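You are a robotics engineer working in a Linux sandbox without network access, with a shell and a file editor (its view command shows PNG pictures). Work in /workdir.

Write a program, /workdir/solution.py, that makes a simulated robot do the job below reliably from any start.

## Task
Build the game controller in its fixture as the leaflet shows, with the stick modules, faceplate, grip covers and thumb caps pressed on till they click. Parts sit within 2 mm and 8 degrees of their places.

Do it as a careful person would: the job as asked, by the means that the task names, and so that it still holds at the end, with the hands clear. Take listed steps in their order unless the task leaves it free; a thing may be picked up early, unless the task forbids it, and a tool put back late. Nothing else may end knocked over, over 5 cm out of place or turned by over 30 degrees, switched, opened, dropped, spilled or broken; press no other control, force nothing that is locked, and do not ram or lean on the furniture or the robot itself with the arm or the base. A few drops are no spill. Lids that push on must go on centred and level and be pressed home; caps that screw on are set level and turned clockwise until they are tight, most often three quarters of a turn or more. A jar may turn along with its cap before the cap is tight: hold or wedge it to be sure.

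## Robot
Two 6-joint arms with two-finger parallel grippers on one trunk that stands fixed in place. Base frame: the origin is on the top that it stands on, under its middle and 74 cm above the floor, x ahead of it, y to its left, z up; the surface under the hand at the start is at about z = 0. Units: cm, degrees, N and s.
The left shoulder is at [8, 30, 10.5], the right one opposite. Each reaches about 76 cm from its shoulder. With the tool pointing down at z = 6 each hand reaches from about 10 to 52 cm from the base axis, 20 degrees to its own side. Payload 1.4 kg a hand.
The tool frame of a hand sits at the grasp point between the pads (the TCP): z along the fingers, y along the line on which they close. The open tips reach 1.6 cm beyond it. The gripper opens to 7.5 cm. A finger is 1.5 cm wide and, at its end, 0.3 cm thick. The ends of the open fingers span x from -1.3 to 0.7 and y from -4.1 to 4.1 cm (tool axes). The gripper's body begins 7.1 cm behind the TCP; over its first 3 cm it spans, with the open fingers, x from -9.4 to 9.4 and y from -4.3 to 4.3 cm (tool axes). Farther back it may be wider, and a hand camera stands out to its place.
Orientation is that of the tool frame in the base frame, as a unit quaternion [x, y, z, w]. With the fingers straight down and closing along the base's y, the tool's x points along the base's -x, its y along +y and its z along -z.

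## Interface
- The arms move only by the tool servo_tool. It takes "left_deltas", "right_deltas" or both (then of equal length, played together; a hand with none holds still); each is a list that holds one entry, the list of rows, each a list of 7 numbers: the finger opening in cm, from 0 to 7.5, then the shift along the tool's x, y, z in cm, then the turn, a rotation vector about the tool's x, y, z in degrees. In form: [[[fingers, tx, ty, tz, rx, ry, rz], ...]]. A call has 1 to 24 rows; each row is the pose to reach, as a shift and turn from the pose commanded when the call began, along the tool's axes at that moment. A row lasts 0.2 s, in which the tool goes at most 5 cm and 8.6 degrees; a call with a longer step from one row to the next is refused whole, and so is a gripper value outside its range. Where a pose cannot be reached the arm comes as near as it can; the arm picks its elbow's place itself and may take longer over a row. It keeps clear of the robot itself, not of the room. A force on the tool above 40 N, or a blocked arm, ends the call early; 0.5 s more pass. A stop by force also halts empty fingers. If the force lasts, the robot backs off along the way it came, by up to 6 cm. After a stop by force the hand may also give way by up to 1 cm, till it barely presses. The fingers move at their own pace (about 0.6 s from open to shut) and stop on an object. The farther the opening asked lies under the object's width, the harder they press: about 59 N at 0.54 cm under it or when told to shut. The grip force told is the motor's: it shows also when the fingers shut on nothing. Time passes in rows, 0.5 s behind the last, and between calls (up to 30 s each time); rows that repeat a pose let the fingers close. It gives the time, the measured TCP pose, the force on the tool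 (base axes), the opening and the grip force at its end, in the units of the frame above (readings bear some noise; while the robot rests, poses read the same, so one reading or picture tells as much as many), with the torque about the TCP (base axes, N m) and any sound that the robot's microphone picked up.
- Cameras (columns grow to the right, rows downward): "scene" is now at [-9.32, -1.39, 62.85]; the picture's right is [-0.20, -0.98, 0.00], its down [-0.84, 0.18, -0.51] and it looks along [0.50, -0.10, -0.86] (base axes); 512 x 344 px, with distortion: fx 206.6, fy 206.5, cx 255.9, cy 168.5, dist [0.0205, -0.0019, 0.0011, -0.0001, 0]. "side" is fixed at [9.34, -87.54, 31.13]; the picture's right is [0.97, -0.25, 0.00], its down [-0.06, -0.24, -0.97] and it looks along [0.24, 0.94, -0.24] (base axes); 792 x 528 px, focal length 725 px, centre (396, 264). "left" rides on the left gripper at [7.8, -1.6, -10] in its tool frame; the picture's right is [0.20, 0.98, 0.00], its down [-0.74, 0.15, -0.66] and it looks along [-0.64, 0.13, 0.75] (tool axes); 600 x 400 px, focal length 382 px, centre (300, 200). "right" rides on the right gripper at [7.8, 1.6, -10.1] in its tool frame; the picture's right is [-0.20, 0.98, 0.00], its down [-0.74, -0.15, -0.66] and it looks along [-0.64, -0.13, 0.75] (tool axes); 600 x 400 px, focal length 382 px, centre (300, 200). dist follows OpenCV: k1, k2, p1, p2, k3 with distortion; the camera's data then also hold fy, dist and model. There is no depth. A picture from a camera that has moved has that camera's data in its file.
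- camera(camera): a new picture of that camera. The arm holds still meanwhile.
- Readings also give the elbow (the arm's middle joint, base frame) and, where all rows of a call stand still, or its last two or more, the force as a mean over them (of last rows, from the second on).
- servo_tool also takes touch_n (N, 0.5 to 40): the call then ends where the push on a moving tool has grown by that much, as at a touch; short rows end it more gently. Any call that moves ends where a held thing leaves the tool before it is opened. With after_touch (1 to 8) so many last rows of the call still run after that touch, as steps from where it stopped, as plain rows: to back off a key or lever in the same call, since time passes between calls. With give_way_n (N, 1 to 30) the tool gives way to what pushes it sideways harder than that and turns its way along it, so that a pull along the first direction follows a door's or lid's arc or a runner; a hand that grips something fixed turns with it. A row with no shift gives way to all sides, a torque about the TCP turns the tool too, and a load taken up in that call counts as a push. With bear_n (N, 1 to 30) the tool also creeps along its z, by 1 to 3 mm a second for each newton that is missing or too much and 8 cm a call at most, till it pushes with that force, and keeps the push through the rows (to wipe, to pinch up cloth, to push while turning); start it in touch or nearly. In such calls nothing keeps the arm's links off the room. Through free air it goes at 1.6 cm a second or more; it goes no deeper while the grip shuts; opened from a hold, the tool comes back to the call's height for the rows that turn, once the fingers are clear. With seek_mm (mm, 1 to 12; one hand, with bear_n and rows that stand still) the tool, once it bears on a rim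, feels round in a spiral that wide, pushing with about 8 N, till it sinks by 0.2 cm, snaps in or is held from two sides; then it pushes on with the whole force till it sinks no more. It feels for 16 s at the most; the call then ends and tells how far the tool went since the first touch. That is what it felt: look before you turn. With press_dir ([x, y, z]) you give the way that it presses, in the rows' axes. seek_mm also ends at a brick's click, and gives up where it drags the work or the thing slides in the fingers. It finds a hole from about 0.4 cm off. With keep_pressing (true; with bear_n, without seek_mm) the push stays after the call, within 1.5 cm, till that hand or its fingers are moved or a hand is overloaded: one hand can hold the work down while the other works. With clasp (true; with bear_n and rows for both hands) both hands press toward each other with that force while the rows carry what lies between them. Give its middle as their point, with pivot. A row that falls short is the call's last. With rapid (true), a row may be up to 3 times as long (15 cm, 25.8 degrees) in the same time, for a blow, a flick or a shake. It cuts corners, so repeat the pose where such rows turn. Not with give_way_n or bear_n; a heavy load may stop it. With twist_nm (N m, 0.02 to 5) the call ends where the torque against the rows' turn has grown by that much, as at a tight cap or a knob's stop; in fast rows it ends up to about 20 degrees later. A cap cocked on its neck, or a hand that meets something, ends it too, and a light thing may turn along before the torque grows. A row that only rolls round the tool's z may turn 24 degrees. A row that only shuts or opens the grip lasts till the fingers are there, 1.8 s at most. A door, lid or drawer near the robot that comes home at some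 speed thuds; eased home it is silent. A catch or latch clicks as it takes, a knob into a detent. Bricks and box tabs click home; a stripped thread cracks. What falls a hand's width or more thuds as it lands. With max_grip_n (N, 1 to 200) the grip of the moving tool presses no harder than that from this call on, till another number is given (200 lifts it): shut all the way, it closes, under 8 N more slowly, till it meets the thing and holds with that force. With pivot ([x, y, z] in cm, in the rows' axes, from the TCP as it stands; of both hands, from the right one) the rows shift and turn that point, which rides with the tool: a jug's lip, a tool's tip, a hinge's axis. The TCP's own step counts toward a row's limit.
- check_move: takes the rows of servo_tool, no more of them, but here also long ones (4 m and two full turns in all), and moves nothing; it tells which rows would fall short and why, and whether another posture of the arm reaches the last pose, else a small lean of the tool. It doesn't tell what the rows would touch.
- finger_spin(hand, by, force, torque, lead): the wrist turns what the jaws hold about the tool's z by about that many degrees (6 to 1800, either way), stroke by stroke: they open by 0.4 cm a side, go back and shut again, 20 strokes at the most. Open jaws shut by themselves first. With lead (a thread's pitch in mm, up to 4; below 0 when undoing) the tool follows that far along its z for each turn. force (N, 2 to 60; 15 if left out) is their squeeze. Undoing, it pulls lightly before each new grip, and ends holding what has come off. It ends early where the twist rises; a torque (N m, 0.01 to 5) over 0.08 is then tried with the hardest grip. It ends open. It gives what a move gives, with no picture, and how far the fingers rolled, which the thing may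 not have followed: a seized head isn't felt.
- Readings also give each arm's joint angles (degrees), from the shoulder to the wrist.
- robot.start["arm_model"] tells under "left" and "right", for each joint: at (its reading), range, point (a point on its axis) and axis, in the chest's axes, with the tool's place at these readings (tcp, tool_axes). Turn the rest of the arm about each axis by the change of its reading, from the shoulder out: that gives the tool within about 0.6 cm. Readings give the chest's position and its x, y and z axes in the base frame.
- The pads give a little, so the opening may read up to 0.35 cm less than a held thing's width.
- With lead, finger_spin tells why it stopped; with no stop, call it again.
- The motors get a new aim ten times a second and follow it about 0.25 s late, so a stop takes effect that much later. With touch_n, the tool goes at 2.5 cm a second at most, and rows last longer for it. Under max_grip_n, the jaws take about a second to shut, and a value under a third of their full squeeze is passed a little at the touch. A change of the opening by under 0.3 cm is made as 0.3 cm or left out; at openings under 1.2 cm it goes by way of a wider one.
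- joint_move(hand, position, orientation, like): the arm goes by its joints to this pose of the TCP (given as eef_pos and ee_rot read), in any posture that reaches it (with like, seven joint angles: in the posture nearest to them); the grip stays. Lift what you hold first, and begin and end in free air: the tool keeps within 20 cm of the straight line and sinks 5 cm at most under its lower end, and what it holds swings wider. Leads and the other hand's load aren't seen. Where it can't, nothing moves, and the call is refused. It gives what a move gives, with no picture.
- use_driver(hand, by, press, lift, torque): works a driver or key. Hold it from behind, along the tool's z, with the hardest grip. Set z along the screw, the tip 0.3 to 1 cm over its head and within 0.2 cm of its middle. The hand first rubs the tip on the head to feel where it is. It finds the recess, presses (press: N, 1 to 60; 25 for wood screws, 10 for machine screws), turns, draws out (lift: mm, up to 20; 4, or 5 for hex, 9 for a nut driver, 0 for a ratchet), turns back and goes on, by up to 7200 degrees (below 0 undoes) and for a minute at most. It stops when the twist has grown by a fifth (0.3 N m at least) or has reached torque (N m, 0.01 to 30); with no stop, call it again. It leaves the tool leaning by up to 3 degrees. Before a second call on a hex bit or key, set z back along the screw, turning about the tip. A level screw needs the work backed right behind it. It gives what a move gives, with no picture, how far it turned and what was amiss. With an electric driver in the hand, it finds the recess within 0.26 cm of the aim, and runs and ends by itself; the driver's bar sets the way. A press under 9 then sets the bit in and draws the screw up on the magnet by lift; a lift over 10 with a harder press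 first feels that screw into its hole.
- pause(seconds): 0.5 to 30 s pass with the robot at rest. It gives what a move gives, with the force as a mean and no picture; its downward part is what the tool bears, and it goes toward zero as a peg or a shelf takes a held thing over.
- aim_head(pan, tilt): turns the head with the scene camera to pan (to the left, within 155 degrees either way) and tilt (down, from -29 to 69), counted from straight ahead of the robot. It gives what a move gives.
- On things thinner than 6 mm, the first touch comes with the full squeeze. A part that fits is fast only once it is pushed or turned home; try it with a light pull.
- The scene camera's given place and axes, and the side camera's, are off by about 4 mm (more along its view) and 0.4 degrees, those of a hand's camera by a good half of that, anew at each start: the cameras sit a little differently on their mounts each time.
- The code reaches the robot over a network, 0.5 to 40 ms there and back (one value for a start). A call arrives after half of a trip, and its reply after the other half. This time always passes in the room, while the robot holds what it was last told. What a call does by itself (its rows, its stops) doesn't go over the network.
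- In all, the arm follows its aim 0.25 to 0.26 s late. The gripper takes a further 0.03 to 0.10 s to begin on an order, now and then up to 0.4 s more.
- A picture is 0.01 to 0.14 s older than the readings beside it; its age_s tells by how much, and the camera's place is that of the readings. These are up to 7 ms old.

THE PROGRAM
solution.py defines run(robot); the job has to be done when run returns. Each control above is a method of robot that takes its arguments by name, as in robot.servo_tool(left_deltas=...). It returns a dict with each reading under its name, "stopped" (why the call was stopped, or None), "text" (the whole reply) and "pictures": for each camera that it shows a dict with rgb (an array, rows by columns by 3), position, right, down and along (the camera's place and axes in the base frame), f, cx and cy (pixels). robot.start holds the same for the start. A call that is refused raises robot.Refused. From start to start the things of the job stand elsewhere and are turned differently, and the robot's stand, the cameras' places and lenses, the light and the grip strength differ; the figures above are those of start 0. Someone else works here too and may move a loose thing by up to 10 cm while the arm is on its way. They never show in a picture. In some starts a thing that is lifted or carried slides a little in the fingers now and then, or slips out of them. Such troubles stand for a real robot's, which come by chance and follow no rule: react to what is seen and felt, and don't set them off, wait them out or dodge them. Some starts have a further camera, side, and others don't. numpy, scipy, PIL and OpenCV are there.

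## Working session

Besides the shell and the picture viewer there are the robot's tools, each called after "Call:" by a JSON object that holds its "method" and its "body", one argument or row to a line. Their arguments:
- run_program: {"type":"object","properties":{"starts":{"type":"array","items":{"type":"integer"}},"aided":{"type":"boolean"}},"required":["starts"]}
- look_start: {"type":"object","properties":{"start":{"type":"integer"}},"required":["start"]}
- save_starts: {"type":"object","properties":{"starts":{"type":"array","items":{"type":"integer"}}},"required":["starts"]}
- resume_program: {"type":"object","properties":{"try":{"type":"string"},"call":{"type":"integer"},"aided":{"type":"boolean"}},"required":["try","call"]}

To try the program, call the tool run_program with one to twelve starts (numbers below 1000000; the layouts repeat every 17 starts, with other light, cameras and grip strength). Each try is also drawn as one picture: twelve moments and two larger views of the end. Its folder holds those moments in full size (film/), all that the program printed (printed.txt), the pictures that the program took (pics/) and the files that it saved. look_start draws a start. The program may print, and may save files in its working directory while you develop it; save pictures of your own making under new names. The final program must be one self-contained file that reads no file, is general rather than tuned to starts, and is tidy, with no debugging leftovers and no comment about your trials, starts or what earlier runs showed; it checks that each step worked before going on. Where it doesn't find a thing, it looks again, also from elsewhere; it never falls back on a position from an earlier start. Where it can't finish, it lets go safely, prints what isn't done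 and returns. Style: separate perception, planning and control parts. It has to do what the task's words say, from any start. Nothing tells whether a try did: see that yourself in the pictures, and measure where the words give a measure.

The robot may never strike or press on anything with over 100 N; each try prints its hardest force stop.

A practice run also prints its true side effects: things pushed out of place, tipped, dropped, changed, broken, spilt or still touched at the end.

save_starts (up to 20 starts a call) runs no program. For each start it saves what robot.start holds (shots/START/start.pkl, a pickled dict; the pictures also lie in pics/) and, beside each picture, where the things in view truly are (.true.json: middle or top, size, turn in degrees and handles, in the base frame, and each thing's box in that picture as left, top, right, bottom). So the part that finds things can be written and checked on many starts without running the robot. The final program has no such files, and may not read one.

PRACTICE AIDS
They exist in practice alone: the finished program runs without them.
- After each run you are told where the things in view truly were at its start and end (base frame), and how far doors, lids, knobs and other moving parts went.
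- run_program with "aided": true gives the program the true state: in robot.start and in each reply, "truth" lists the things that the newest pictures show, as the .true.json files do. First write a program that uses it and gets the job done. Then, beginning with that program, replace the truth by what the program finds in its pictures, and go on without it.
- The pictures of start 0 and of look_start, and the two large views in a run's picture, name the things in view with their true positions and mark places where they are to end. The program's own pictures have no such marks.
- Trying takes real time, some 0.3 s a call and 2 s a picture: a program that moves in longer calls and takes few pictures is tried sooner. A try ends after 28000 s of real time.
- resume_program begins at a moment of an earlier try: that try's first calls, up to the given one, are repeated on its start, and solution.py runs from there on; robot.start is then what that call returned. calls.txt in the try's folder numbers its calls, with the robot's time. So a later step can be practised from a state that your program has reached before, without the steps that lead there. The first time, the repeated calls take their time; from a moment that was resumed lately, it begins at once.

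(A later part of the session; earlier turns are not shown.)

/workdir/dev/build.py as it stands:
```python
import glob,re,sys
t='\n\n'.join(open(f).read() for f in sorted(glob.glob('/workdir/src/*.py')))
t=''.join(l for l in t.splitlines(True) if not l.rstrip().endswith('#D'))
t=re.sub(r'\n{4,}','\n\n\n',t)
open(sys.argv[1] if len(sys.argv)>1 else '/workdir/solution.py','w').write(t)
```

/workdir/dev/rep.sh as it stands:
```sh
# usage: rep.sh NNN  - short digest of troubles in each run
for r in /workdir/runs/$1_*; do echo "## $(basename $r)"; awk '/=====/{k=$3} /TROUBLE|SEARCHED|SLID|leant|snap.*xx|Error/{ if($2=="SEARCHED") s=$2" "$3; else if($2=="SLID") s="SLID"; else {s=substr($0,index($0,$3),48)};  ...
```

Call:
{"method": "run_program", "body": {
  "starts": [1038,1040,1041,1043,1046,1047]
}}

```text
start 1038: the program ran to its end; ended at 1468 s after 1294 calls; force stops 0; side effects: none; picture: runs/054_start1038/film.png
truly, at the start (base frame, cm): battery pack middle [31.5, 25.4, 0.5], turned -9.0 degrees; main circuit board middle [41.6, 7.2, 1.8], turned -90.0 degrees; rumble motor middle [43.3, 24.6, 0.7], turned -119.0 degrees; shoulder button middle [29.4, -27.0, 0.8], turned 164.0 degrees; rumble motor middle [22.6, 20.6, 0.7], turned -63.0 degrees; shoulder button middle [18.2, -16.1, 0.8], turned -61.0 degrees; yellow face button middle [43.7, -20.2, 0.9], turned -153.0 degrees; red face button middle [19.1, -51.0, 0.9], turned -50.0 degrees; blue face button middle [39.2, -9.9, 0.9], turned -2.0 degrees; green face button middle [20.1, -34.9, 0.9], turned -14.0 degrees; direction pad middle [42.8, -13.9, 1.0], turned -152.0 degrees; centre button middle [52.6, -40.7, 0.8], turned 52.0 degrees; white faceplate middle [40.9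, -39.2, 1.5], turned -90.0 degrees; orange stick module middle [33.7, 15.3, 1.5], turned 81.0 degrees; orange thumb cap middle [48.2, -39.8, 0.9], turned -54.0 degrees; left grip cover middle [18.1, 13.1, 1.0], turned -125.0 degrees
truly, at the end (base frame, cm): battery pack middle [32.6, -16.0, 2.0], turned 90.0 degrees; main circuit board middle [32.9, -16.1, 3.0], turned -90.0 degrees; rumble motor middle [28.7, -22.5, 2.9], turned -90.0 degrees; shoulder button middle [36.2, -20.1, 2.8], turned -90.0 degrees; rumble motor middle [28.7, -9.5, 2.9], turned -90.0 degrees; shoulder button middle [36.2, -12.1, 2.8], turned -90.0 degrees; yellow face button middle [34.5, -21.4, 4.4], turned -6.0 degrees; red face button middle [33.3, -22.6, 4.4], turned -6.0 degrees; blue face button middle [32.1, -21.4, 4.4], turned 14.0 degrees; green face button middle [33.3, -20.2, 4.4], turned 156.0 degrees; direction pad middle [33.4, -10.8, 4.5], turned -90.0 degrees; centre button middle [34.5, -16.1, 4.3], turned -90.0 degrees; white faceplate middle [33.2, -16.1, 3.8], turned -90.0 degrees; orange stick module middle [32.0, -14.1, 3.8], turned -91.0 degrees; orange thumb cap middle [32.0, -14.0, 5.0], turned 140.0 degrees; left grip cover middle [28.4, -9.8, 3.7], turned -90.0 degrees
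done
787 771 MB

start 1040: the program ran to its end; ended at 1415 s after 1251 calls; force stops 0; side effects: none; picture: runs/054_start1040/film.png
truly, at the start (base frame, cm): battery pack middle [18.9, 51.5, 0.5], turned -117.0 degrees; main circuit board middle [41.6, 37.2, 1.8], turned -90.0 degrees; rumble motor middle [21.6, 12.8, 0.7], turned 13.0 degrees; shoulder button middle [17.6, 15.8, 0.8], turned 149.0 degrees; rumble motor middle [42.8, 23.5, 0.7], turned 61.0 degrees; shoulder button middle [46.9, 21.1, 0.8], turned -9.0 degrees; yellow face button middle [43.0, 14.9, 0.9], turned -109.0 degrees; red face button middle [5.5, -15.8, 0.9], turned -166.0 degrees; blue face button middle [29.5, -4.6, 1.3], turned 60.0 degrees; green face button middle [49.4, -1.0, 0.9], turned 131.0 degrees; direction pad middle [19.2, 24.9, 1.0], turned -52.0 degrees; centre button middle [25.1, -22.3, 0.8], turned 1.0 degrees; white faceplate middle [17.4, -1.3, 1.1], turned -72.0 degrees; orange stick module middle [45.8, 11.2, 1.1], turned -75.0 degrees; orange thumb cap middle [44.2, 4.9, 0.9], turned 82.0 degrees; left grip cover middle [45.2, 52.3, 1.0], turned -3.0 degrees
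truly, at the end (base frame, cm): battery pack middle [32.7, 13.9, 2.0], turned 89.0 degrees; main circuit board middle [32.9, 14.0, 3.0], turned -91.0 degrees; rumble motor middle [28.6, 7.5, 2.9], turned -91.0 degrees; shoulder button middle [36.2, 9.9, 2.8], turned -91.0 degrees; rumble motor middle [28.8, 20.5, 2.9], turned -91.0 degrees; shoulder button middle [36.3, 17.9, 2.8], turned -91.0 degrees; yellow face button middle [34.5, 8.7, 4.4], turned 25.0 degrees; red face button middle [33.3, 7.5, 4.4], turned -103.0 degrees; blue face button middle [32.1, 8.7, 4.4], turned -136.0 degrees; green face button middle [33.4, 9.9, 4.4], turned 162.0 degrees; direction pad middle [33.5, 19.3, 4.5], turned -1.0 degrees; centre button middle [34.6, 14.0, 4.3], turned -91.0 degrees; white faceplate middle [33.3, 14.0, 3.8], turned -91.0 degrees; orange stick module middle [32.1, 16.0, 3.8], turned -91.0 degrees; orange thumb cap middle [32.1, 16.1, 5.0], turned -68.0 degrees; left grip cover middle [28.5, 20.2, 3.7], turned -90.0 degrees
done
742 773 MB

start 1041: the program ran to its end; ended at 2176 s after 1914 calls; force stops 0; side effects: none; picture: runs/054_start1041/film.png
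truly, at the start (base frame, cm): battery pack middle [34.5, 41.2, 0.9], turned 54.0 degrees; main circuit board middle [41.6, 37.2, 1.8], turned -90.0 degrees; rumble motor middle [14.2, 44.6, 0.7], turned -142.0 degrees; shoulder button middle [14.9, 19.8, 0.8], turned 162.0 degrees; rumble motor middle [19.7, 47.1, 0.7], turned 146.0 degrees; shoulder button middle [45.1, 11.7, 0.8], turned -73.0 degrees; yellow face button middle [21.0, 8.0, 0.9], turned 39.0 degrees; red face button middle [34.3, -10.0, 1.3], turned -19.0 degrees; blue face button middle [42.6, -23.3, 0.9], turned -163.0 degrees; green face button middle [17.2, -20.7, 0.9], turned -142.0 degrees; direction pad middle [30.4, -22.7, 1.0], turned 50.0 degrees; centre button middle [34.9, -3.9, 1.2], turned 81.0 degrees; white faceplate middle [42.2, -7.4, 1.5], turned -86.0 degrees; orange stick module middle [48.9, 41.1, 1.1], turned 113.0 degrees; orange thumb cap middle [24.0, -9.4, 0.9], turned 35.0 degrees; left grip cover middle [32.3, 55.9, 1.0], turned 93.0 degrees
truly, at the end (base frame, cm): battery pack middle [32.7, 14.0, 2.0], turned 90.0 degrees; main circuit board middle [32.9, 14.1, 3.0], turned -90.0 degrees; shoulder button middle [36.2, 10.0, 2.8], turned -90.0 degrees; shoulder button middle [36.2, 18.0, 2.8], turned -90.0 degrees; yellow face button middle [34.6, 8.7, 4.4], turned -66.0 degrees; red face button middle [33.4, 7.6, 4.4], turned 13.0 degrees; blue face button middle [32.2, 8.8, 4.4], turned -6.0 degrees; green face button middle [33.4, 10.0, 4.4], turned 44.0 degrees; direction pad middle [33.4, 19.4, 4.5], turned 90.0 degrees; centre button middle [34.6, 14.0, 4.3], turned 90.0 degrees; white faceplate middle [33.3, 14.0, 3.8], turned -90.0 degrees; orange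 stick module middle [32.1, 16.1, 3.8], turned -89.0 degrees; orange thumb cap middle [32.1, 16.2, 5.0], turned -83.0 degrees; left grip cover middle [28.4, 20.3, 3.7], turned -91.0 degrees; purple stick module middle [32.1, 11.9, 3.8], turned -90.0 degrees; purple thumb cap middle [32.1, 12.0, 5.0], turned -117.0 degrees
done
1123 970 MB

start 1043: the program ran to its end; ended at 1527 s after 1300 calls; force stops 0; side effects: none; picture: runs/054_start1043/film.png
truly, at the start (base frame, cm): battery pack middle [44.7, 12.7, 0.5], turned 20.0 degrees; main circuit board middle [42.5, 28.5, 1.8], turned -85.0 degrees; rumble motor middle [20.3, 24.1, 0.7], turned 82.0 degrees; shoulder button middle [45.3, -0.3, 0.8], turned 65.0 degrees; rumble motor middle [14.5, 13.2, 0.7], turned 32.0 degrees; shoulder button middle [9.9, 1.4, 0.8], turned -78.0 degrees; yellow face button middle [36.1, -18.9, 1.3], turned 66.0 degrees; red face button middle [31.1, -8.6, 0.9], turned 103.0 degrees; blue face button middle [47.0, 6.6, 0.9], turned 46.0 degrees; green face button middle [20.3, -4.2, 0.9], turned -124.0 degrees; direction pad middle [42.9, -5.3, 1.0], turned 144.0 degrees; centre button middle [37.4, -32.9, 0.8], turned 96.0 degrees; white faceplate middle [40.9, -19.2, 1.5], turned -90.0 degrees; orange stick module middle [22.5, 29.1, 1.1], turned 118.0 degrees; orange thumb cap middle [33.1, -33.0, 0.9], turned 151.0 degrees; left grip cover middle [28.9, 46.3, 1.0], turned -6.0 degrees
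truly, at the end (base frame, cm): battery pack middle [32.6, 4.0, 2.0], turned 90.0 degrees; main circuit board middle [32.9, 3.9, 3.0], turned -90.0 degrees; rumble motor middle [28.6, -2.5, 2.9], turned -90.0 degrees; shoulder button middle [36.2, 7.9, 2.8], turned -90.0 degrees; rumble motor middle [28.7, 10.5, 2.9], turned -91.0 degrees; shoulder button middle [36.2, -0.1, 2.8], turned -90.0 degrees; yellow face button middle [34.6, -1.4, 4.4], turned -131.0 degrees; red face button middle [33.4, -2.6, 4.4], turned 68.0 degrees; blue face button middle [32.2, -1.4, 4.4], turned 30.0 degrees; green face button middle [33.4, -0.2, 4.4], turned -153.0 degrees; direction pad middle [33.4, 9.2, 4.5], turned 90.0 degrees; centre button middle [34.6, 3.9, 4.3], turned -90.0 degrees; white faceplate middle [33.2, 4.0, 3.8], turned -90.0 degrees; orange stick module middle [32.1, 5.9, 3.8], turned -91.0 degrees; orange thumb cap middle [32.1, 6.0, 5.0], turned -3.0 degrees; left grip cover middle [28.4, 10.2, 3.7], turned -91.0 degrees
done
792 817 MB

start 1046: the program ran to its end; ended at 1449 s after 1219 calls; force stops 0; side effects: none; picture: runs/054_start1046/film.png
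truly, at the start (base frame, cm): battery pack middle [44.7, 8.5, 0.5], turned 56.0 degrees; main circuit board middle [42.4, 25.4, 1.8], turned -97.0 degrees; rumble motor middle [18.3, 31.0, 0.7], turned -59.0 degrees; shoulder button middle [24.0, 43.4, 0.8], turned 178.0 degrees; rumble motor middle [29.0, 26.4, 1.1], turned -160.0 degrees; shoulder button middle [40.1, -0.2, 0.8], turned 77.0 degrees; yellow face button middle [30.7, -8.3, 0.9], turned 177.0 degrees; red face button middle [11.6, -16.9, 0.9], turned -111.0 degrees; blue face button middle [49.9, 6.4, 0.9], turned 180.0 degrees; green face button middle [15.2, -21.6, 0.9], turned 133.0 degrees; direction pad middle [44.2, 1.5, 1.0], turned -96.0 degrees; centre button middle [33.2, -33.5, 0.8], turned 87.0 degrees; white faceplate middle [40.9, -19.2, 1.5], turned -90.0 degrees; orange stick module middle [17.9, 0.9, 1.1], turned 166.0 degrees; orange thumb cap middle [29.9, -18.4, 1.3], turned -32.0 degrees; left grip cover middle [32.7, 19.4, 1.4], turned 70.0 degrees
truly, at the end (base frame, cm): battery pack middle [32.7, 4.1, 2.0], turned 91.0 degrees; main circuit board middle [32.9, 4.0, 3.0], turned -89.0 degrees; rumble motor middle [28.6, 10.5, 2.9], turned -89.0 degrees; shoulder button middle [36.2, 8.1, 2.8], turned -89.0 degrees; rumble motor middle [28.8, -2.5, 2.9], turned -89.0 degrees; shoulder button middle [36.2, 0.1, 2.8], turned -89.0 degrees; yellow face button middle [34.6, -1.2, 4.4], turned 171.0 degrees; red face button middle [33.4, -2.4, 4.4], turned -35.0 degrees; blue face button middle [32.2, -1.2, 4.4], turned -61.0 degrees; green face button middle [33.4, 0.0, 4.4], turned -89.0 degrees; direction pad middle [33.3, 9.3, 4.5], turned -180.0 degrees; centre button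 middle [34.6, 4.1, 4.3], turned -90.0 degrees; white faceplate middle [33.2, 4.1, 3.8], turned -89.0 degrees; orange stick module middle [32.0, 6.0, 3.8], turned -90.0 degrees; orange thumb cap middle [32.0, 6.1, 5.0], turned -106.0 degrees; left grip cover middle [28.3, 10.2, 3.7], turned -89.0 degrees
done
774 788 MB

start 1047: the program ran to its end; ended at 1574 s after 1297 calls; force stops 0; side effects: none; picture: runs/054_start1047/film.png
truly, at the start (base frame, cm): battery pack middle [34.7, 36.6, 0.5], turned 139.0 degrees; main circuit board middle [41.6, 17.2, 1.8], turned -90.0 degrees; rumble motor middle [20.1, 2.4, 0.7], turned 145.0 degrees; shoulder button middle [30.8, 30.8, 0.8], turned -97.0 degrees; rumble motor middle [48.2, 14.6, 0.7], turned -127.0 degrees; shoulder button middle [43.9, 3.6, 0.8], turned 102.0 degrees; yellow face button middle [41.5, -4.3, 0.9], turned 123.0 degrees; red face button middle [42.1, -1.2, 0.9], turned -179.0 degrees; blue face button middle [38.6, -16.8, 0.9], turned 141.0 degrees; green face button middle [15.5, -20.5, 0.9], turned 103.0 degrees; centre button middle [40.8, -9.7, 0.8], turned -72.0 degrees; white faceplate middle [40.9, -29.2, 1.5], turned -90.0 degrees; orange stick module middle [19.0, 25.3, 1.1], turned -33.0 degrees; orange thumb cap middle [22.6, -14.9, 0.9], turned -70.0 degrees; left grip cover middle [47.7, 9.1, 1.0], turned -162.0 degrees; purple stick module middle [43.0, -15.4, 1.1], turned -15.0 degrees
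truly, at the end (base frame, cm): battery pack middle [32.7, -6.0, 2.0], turned 89.0 degrees; main circuit board middle [32.9, -6.1, 3.0], turned -91.0 degrees; rumble motor middle [28.6, -12.5, 2.9], turned -90.0 degrees; shoulder button middle [36.2, -2.1, 2.8], turned -91.0 degrees; rumble motor middle [28.8, 0.5, 2.9], turned -91.0 degrees; shoulder button middle [36.2, -10.1, 2.8], turned -91.0 degrees; yellow face button middle [34.5, -11.4, 4.4], turned 108.0 degrees; red face button middle [33.3, -12.6, 4.4], turned 151.0 degrees; blue face button middle [32.1, -11.4, 4.4], turned 33.0 degrees; green face button middle [33.3, -10.2, 4.4], turned -151.0 degrees; direction pad middle [33.4, -0.8, 4.5], turned 89.0 degrees; centre button middle [34.6, -6.1, 4.3], turned -91.0 degrees; white faceplate middle [33.2, -6.1, 3.8], turned -91.0 degrees; orange stick module middle [32.1, -4.1, 3.8], turned -90.0 degrees; orange thumb cap middle [32.1, -4.0, 5.0], turned -9.0 degrees; left grip cover middle [28.4, 0.2, 3.7], turned -89.0 degrees
done
781 832 MB
```

```bash
cd /workdir; bash dev/rep.sh 054 900 | sed 's/[0-9]*@[0-9]* SLID; //g'
```

```text
## 054_start1038
@166 the left arm has no free way; 18@1217 the right arm has no free way; 18@1224 the right arm has no free way; 18@1225 the right arm has no free way; 
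## 054_start1040
@126 the right arm has no free way; 14@885 the left arm has no free way; 14@885 the left arm has no free way; 14@885 the left arm has no free way; 14@914 the right arm has no free way; 14@915 the left arm has no free way; 14@916 the left arm has no free way; 14@921 the left arm has no free way; 
## 054_start1041
@174 the left arm has no free way; 9@599 the left arm was stopped: out of reach; 9@609 the left arm has no free way; 9@611 the left arm has no free way; 9@641 the right grip cover is not seen where it was; 11@910 the yellow face button does not go in; 13@1231 the blue face button does not go in; 14@1321 SEARCHED 13; 14@1361 SEARCHED 25; 14@1423 the left arm has no free way; 14@1446 SEARCHED None; 14@1456 the red face button is not seen where it was; 16@1582 SEARCHED 13; 18@1839 the purple thumb cap does not go in; 
## 054_start1043
@189 the left arm has no free way; 18@1217 the purple thumb cap has slid too far in the fin; 18@1222 the purple thumb cap has slid too far in the fin; 18@1254 SEARCHED 13; 
## 054_start1046

## 054_start1047
15@885 SEARCHED 13; 15@897 the centre button is not seen where it was; 17@1090 SEARCHED 13; 18@1206 SEARCHED 13; 18@1236 SEARCHED 25; 
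```

```bash
cd /workdir; cat > dev/L.sh <<'E'
# usage: L.sh RUN STEP [width] - the log of a step
echo "#### $1 $2"; awk "/===== $2 /{p=1} /===== $(($2+1)) /{p=0} p" /workdir/runs/$1/log.txt | grep -v "trim\|track\|MISHAP\|PRINT\|fall short\|LOOKED\|follow\|would miss" | cut -c1-${3:-125}
E
for k in 0 1; do bash dev/L.sh 054_start1041 $k | grep "CHECK\|LOWERED"; done; for k in 9 11 13 14 ; do bash dev/L.sh 054_start1041 $k; done
```

```text
222 LOWERED [-0.05 -0.02  0.02  0.27  2.27 -0.31] 0.43 0.16 0.0
226 CHECK 0.82 0.78 [-0.01 -0.    0.06  0.77 -0.01 -1.13] [0.82]
269 LOWERED [-0.08  0.04 -0.03  0.73  1.71  0.61] 0.43 0.02 0.01
273 CHECK 0.82 0.75 [-0.01  0.   -0.05  0.27 -0.75  0.12] [0.82]
#### 054_start1041 9
591 ===== 9 right grip cover
597   >> left hand out of reach, approached as far as the arm can: row 18 (row 18: the arm would meet the robot's body; short
599 TROUBLE the left arm was stopped: out of reach
602 inspect 0.87 [ 0.03 -0.05  0.01] 0.1
604 MOVE left 7.9 [9.14 8.22 0.93] pitch -20 w 3.2  5.4 gap 4.0 inf  0
606 MOVE left 7.9 [9.14 8.22 0.93] pitch -20 w 3.2  4.3 gap 4.0 inf  0
608 MOVE left 7.9 [9.14 8.22 0.93] pitch -20 w 3.2  3.8 gap 4.0 inf  0
609 MOVE left 9.0 [9.14 8.22 0.93] pitch -30 w 3.2  5.4 gap 6.0 0  0
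609 TROUBLE the left arm has no free way
611 TROUBLE the left arm has no free way
624 inspect 0.64 [0.15 0.64 0.01] 0.0
626 MOVE right 9.0 [9.29 8.86 0.93] pitch 10 w 3.2  5.4 gap 1.6 2  0
628 MOVE right 9.0 [9.29 8.86 0.93] pitch 10 w 3.2  4.3 gap 1.8 1  0
630 MOVE right 9.0 [9.29 8.86 0.93] pitch 10 w 3.2  3.8 gap 2.0 1  0
632 MOVE right 9.3 [9.29 8.86 0.93] pitch 0 w 3.2  5.4 gap 0.3 inf  0
634 MOVE right 9.3 [9.29 8.86 0.93] pitch 0 w 3.2  4.3 gap 0.6 inf  0
636 MOVE right 9.3 [9.29 8.86 0.93] pitch 0 w 3.2  3.8 gap 0.8 inf  0
638 MOVE right 10.0 [9.29 8.86 0.93] pitch 20 w 3.2  5.4 gap 3.2 0  0
641 TROUBLE the right grip cover is not seen where it was
650 inspect 0.56 [-0.29 -0.04  0.  ] 0.1
652 MOVE right 8.1 [9.   8.82 0.94] pitch 0 w 3.75  6.0 gap 2.4 0 [15.06  0.15] 0
666 grip 3.7 3.75 30.2
667 hold 0.92 [-0.09 -0.05  0.19  0.08  0.05 -0.06]
690 inspect 0.92 [-0.22  0.06 -0.09] 0.0
692 MOVE left 1.8 [14.91  0.23  0.93] pitch -10 w 3.75  6.0 gap 4.5 0  0
702 grip 3.7 3.75 29.8
703 hold 0.93 [ 0.06 -0.   -0.01  0.26  0.1  -0.12]
722 LOWERED [-0.03  0.02  0.21  1.01  0.83 -0.08] 0.45 0.54 0.09
723 press 12 [-0.5 -0.6 10.3]
724   >> heard: snap
724 press 20 [ 0.4 -0.9 15.3]
#### 054_start1041 11
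779 ===== 11 yellow face button
786 inspect 0.83 [-0.07 -0.   -0.  ] 0.0
789 MOVE right 1.5 [20.85  8.11  0.84] pitch -10 w 1.07  3.3 gap 6.7 0  0
799 grip 0.96 1.07 33.6
800 hold 0.67 [-0.02 -0.04  0.01 -0.09  0.24 -0.02]
807 SLID 0.62 0.75 -0.02 [-0.    0.07  0.11  0.85  0.02  0.  ]
827 LOWERED [ 0.02  0.03  1.06  1.17 -1.34  2.95] 1.29 0.67 0.08
854 SLID 0.51 0.62 0.26 [-0.   -0.02 -0.02 -1.23  0.    0.  ]
854 SLID 0.51 0.62 0.26 [-0.   -0.02 -0.01 -1.2   0.    0.  ]
854 LOWERED [ 0.03  0.05  1.17 -1.49 -0.57 -2.49] 1.29 0.64 0.07
875 LOWERED [-0.01  0.1   1.29  0.62 -0.66 -1.3 ] 1.29 0.65 0.08
891 LOWERED [ 0.03  0.08  1.29  0.56 -0.77  0.1 ] 1.29 0.65 0.08
909 LOWERED [ 0.04  0.08  1.3   0.57 -0.28 -0.78] 1.29 0.67 0.08
910 TROUBLE the yellow face button does not go in
914 SLID 0.59 0.78 0.43 [-0.   -0.05 -0.02 -1.69  0.    0.  ]
914 SLID 0.59 0.78 0.43 [-0.   -0.05 -0.02 -1.7   0.    0.  ]
933 inspect 0.84 [ 0.17 -0.29 -0.25] 0.0
935 MOVE left 2.3 [27.97 -9.67  1.24] pitch -10 w 1.07  3.3 gap 3.7 0  0
945 grip 0.96 1.07 31.0
946 hold 0.73 [0.03 0.01 0.13 0.05 0.68 0.03]
967 LOWERED [-0.03 -0.01  0.38  2.01  1.6   0.12] 1.29 0.18 0.09
971 CHECK 0.94 0.89 [-0.   -0.    0.04  0.4   0.04 -0.04] [0.94 0.84 0.78]
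#### 054_start1041 13
1076 ===== 13 blue face button
1082 inspect 0.87 [ 0.06 -0.03  0.05] 0.0
1083 MOVE right 3.5 [ 42.52 -23.17   0.84] pitch -20 w 1.07  3.3 gap 19.9 0  0
1096 grip 0.96 1.07 32.9
1097 hold 0.73 [ 0.1  -0.    0.04 -0.07 -0.46 -0.04]
1108 SLID 0.61 0.73 0.15 [-0.    0.   -0.06 -0.17  0.01  0.  ]
1115 LOWERED [ 0.03  0.02  1.02  0.   -1.37  1.09] 1.29 0.71 0.16
1134 SLID 0.74 0.81 0.4 [ 0.   -0.04 -0.11 -0.93 -0.01  0.  ]
1152 SLID 0.6 0.7 0.39 [ 0.   -0.06 -0.16 -0.94 -0.01  0.  ]
1152 LOWERED [ 0.06 -0.06  0.97 -1.99 -1.58  0.52] 1.29 0.72 0.16
1169 LOWERED [ 0.06  0.04  1.24  0.64 -1.28  0.33] 1.29 0.73 0.18
1178 SLID 0.54 0.73 -0.26 [ 0.    0.05 -0.22  2.44 -0.   -0.01]
1178 SLID 0.54 0.73 -0.25 [ 0.    0.05 -0.22  2.46 -0.   -0.01]
1183 SLID 0.45 0.77 0.16 [-0.   -0.    0.35 -2.17  0.02  0.  ]
1193 SLID 0.58 0.72 -0.06 [-0.   -0.01 -0.25  1.01  0.01 -0.  ]
1199 SLID 0.62 0.7 0.29 [-0.   -0.02  0.06 -0.83 -0.    0.  ]
1208 LOWERED [ 0.1   0.04  1.28  1.02 -1.16 -1.2 ] 1.29 0.8 0.18
1230 LOWERED [ 0.06  0.07  1.48  0.36 -0.26 -1.1 ] 1.29 1.01 0.17
1231 TROUBLE the blue face button does not go in
1235 SLID 0.59 0.74 0.02 [-0.    0.04  0.25  0.21  0.    0.  ]
1255 inspect 0.81 [-0.05 -0.12  0.16] 1.1
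1256 MOVE right 4.4 [ 31.51 -14.17   1.67] pitch 9 w 1.07  3.3 gap 17.2 0  0
1274 grip 0.96 1.07 33.1
1275 hold 0.78 [-0.04 -0.04 -0.08 -0.05 -0.24  0.02]
1300 SLID 0.56 0.72 -0.02 [-0.   -0.02  0.01 -0.87  0.    0.  ]
1300 LOWERED [-0.02  0.03  0.92  0.4   0.33  1.96] 1.29 0.56 0.0
1304 CHECK 0.75 0.85 [ 0.   -0.    0.07  0.2  -0.09 -0.01] [0.75 0.67 0.14]
#### 054_start1041 14
1304 ===== 14 red face button
1310 inspect 0.49 [ 0.82 -0.29  0.01] 0.0
1321 SEARCHED 13 [array([34.5 , -9.82,  1.22])] []
1329 inspect 0.47 [0.25 0.57 0.01] 0.0
1361 SEARCHED 25 [array([34.64, -9.72,  1.21])] []
1369 inspect 0.48 [0.11 0.44 0.01] 0.0
1423 TROUBLE the left arm has no free way
1446 SEARCHED None [array([34.49, -9.89,  1.26])] []
1452 inspect 0.5 [ 0.23  0.47 -0.03] 0.0
1453 MOVE right 4.2 [34.73 -9.42  1.23] pitch -10 w 1.07  3.3 gap 14.1 0  0
1456 TROUBLE the red face button is not seen where it was
1468 inspect 0.81 [-0.11 -0.44 -0.01] 0.0
1470 MOVE left 5.1 [34.62 -9.85  1.23] pitch -10 w 1.07  3.3 gap 1.8 0  0
1486 grip 0.96 1.07 33.4
1487 hold 0.76 [-0.11 -0.01 -0.06  0.05  0.34  0.03]
1493 SLID 0.67 0.8 0.09 [ 0.    0.02 -0.01  1.26 -0.    0.  ]
1515 LOWERED [ 0.08 -0.06  0.29  0.28 -2.44  0.91] 1.29 0.01 0.07
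1519 CHECK 0.88 0.93 [ 0.    0.   -0.01 -0.04  0.11 -0.02] [0.88 0.79 0.71]
```

View /workdir/runs/054_start1041/film.png

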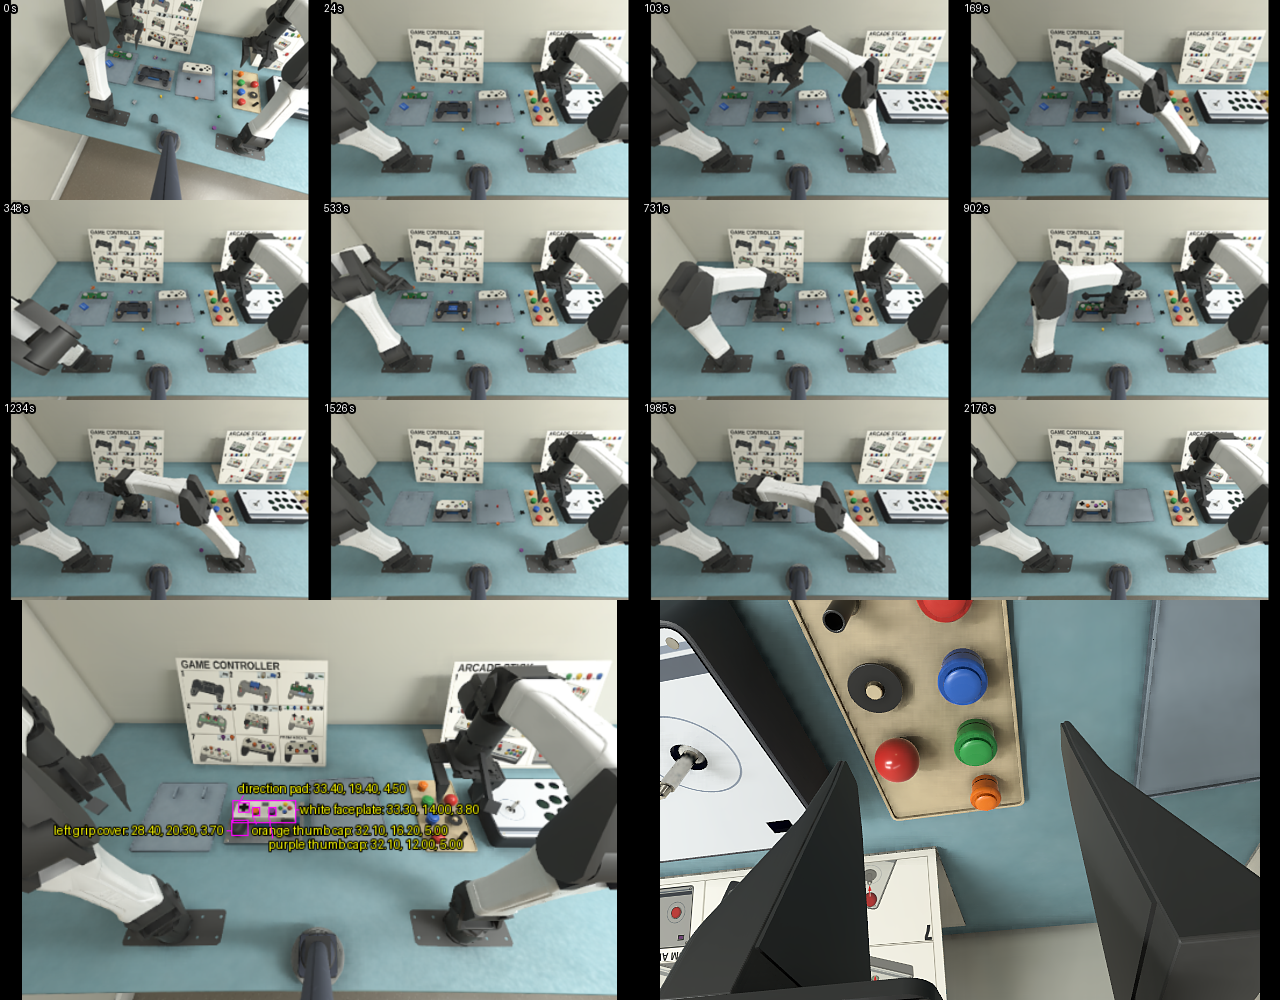

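```bash
cd /workdir; python3 dev/build.py /tmp/final.py; python3 /tmp/unused.py; diff /tmp/final.py dev/final_v3.py && echo same; wc /tmp/final.py; grep -n "open(\|pickle\|truth\|#D" /tmp/final.py | head
```

```text
146 6
same
  2901  17994 150591 /tmp/final.py
```

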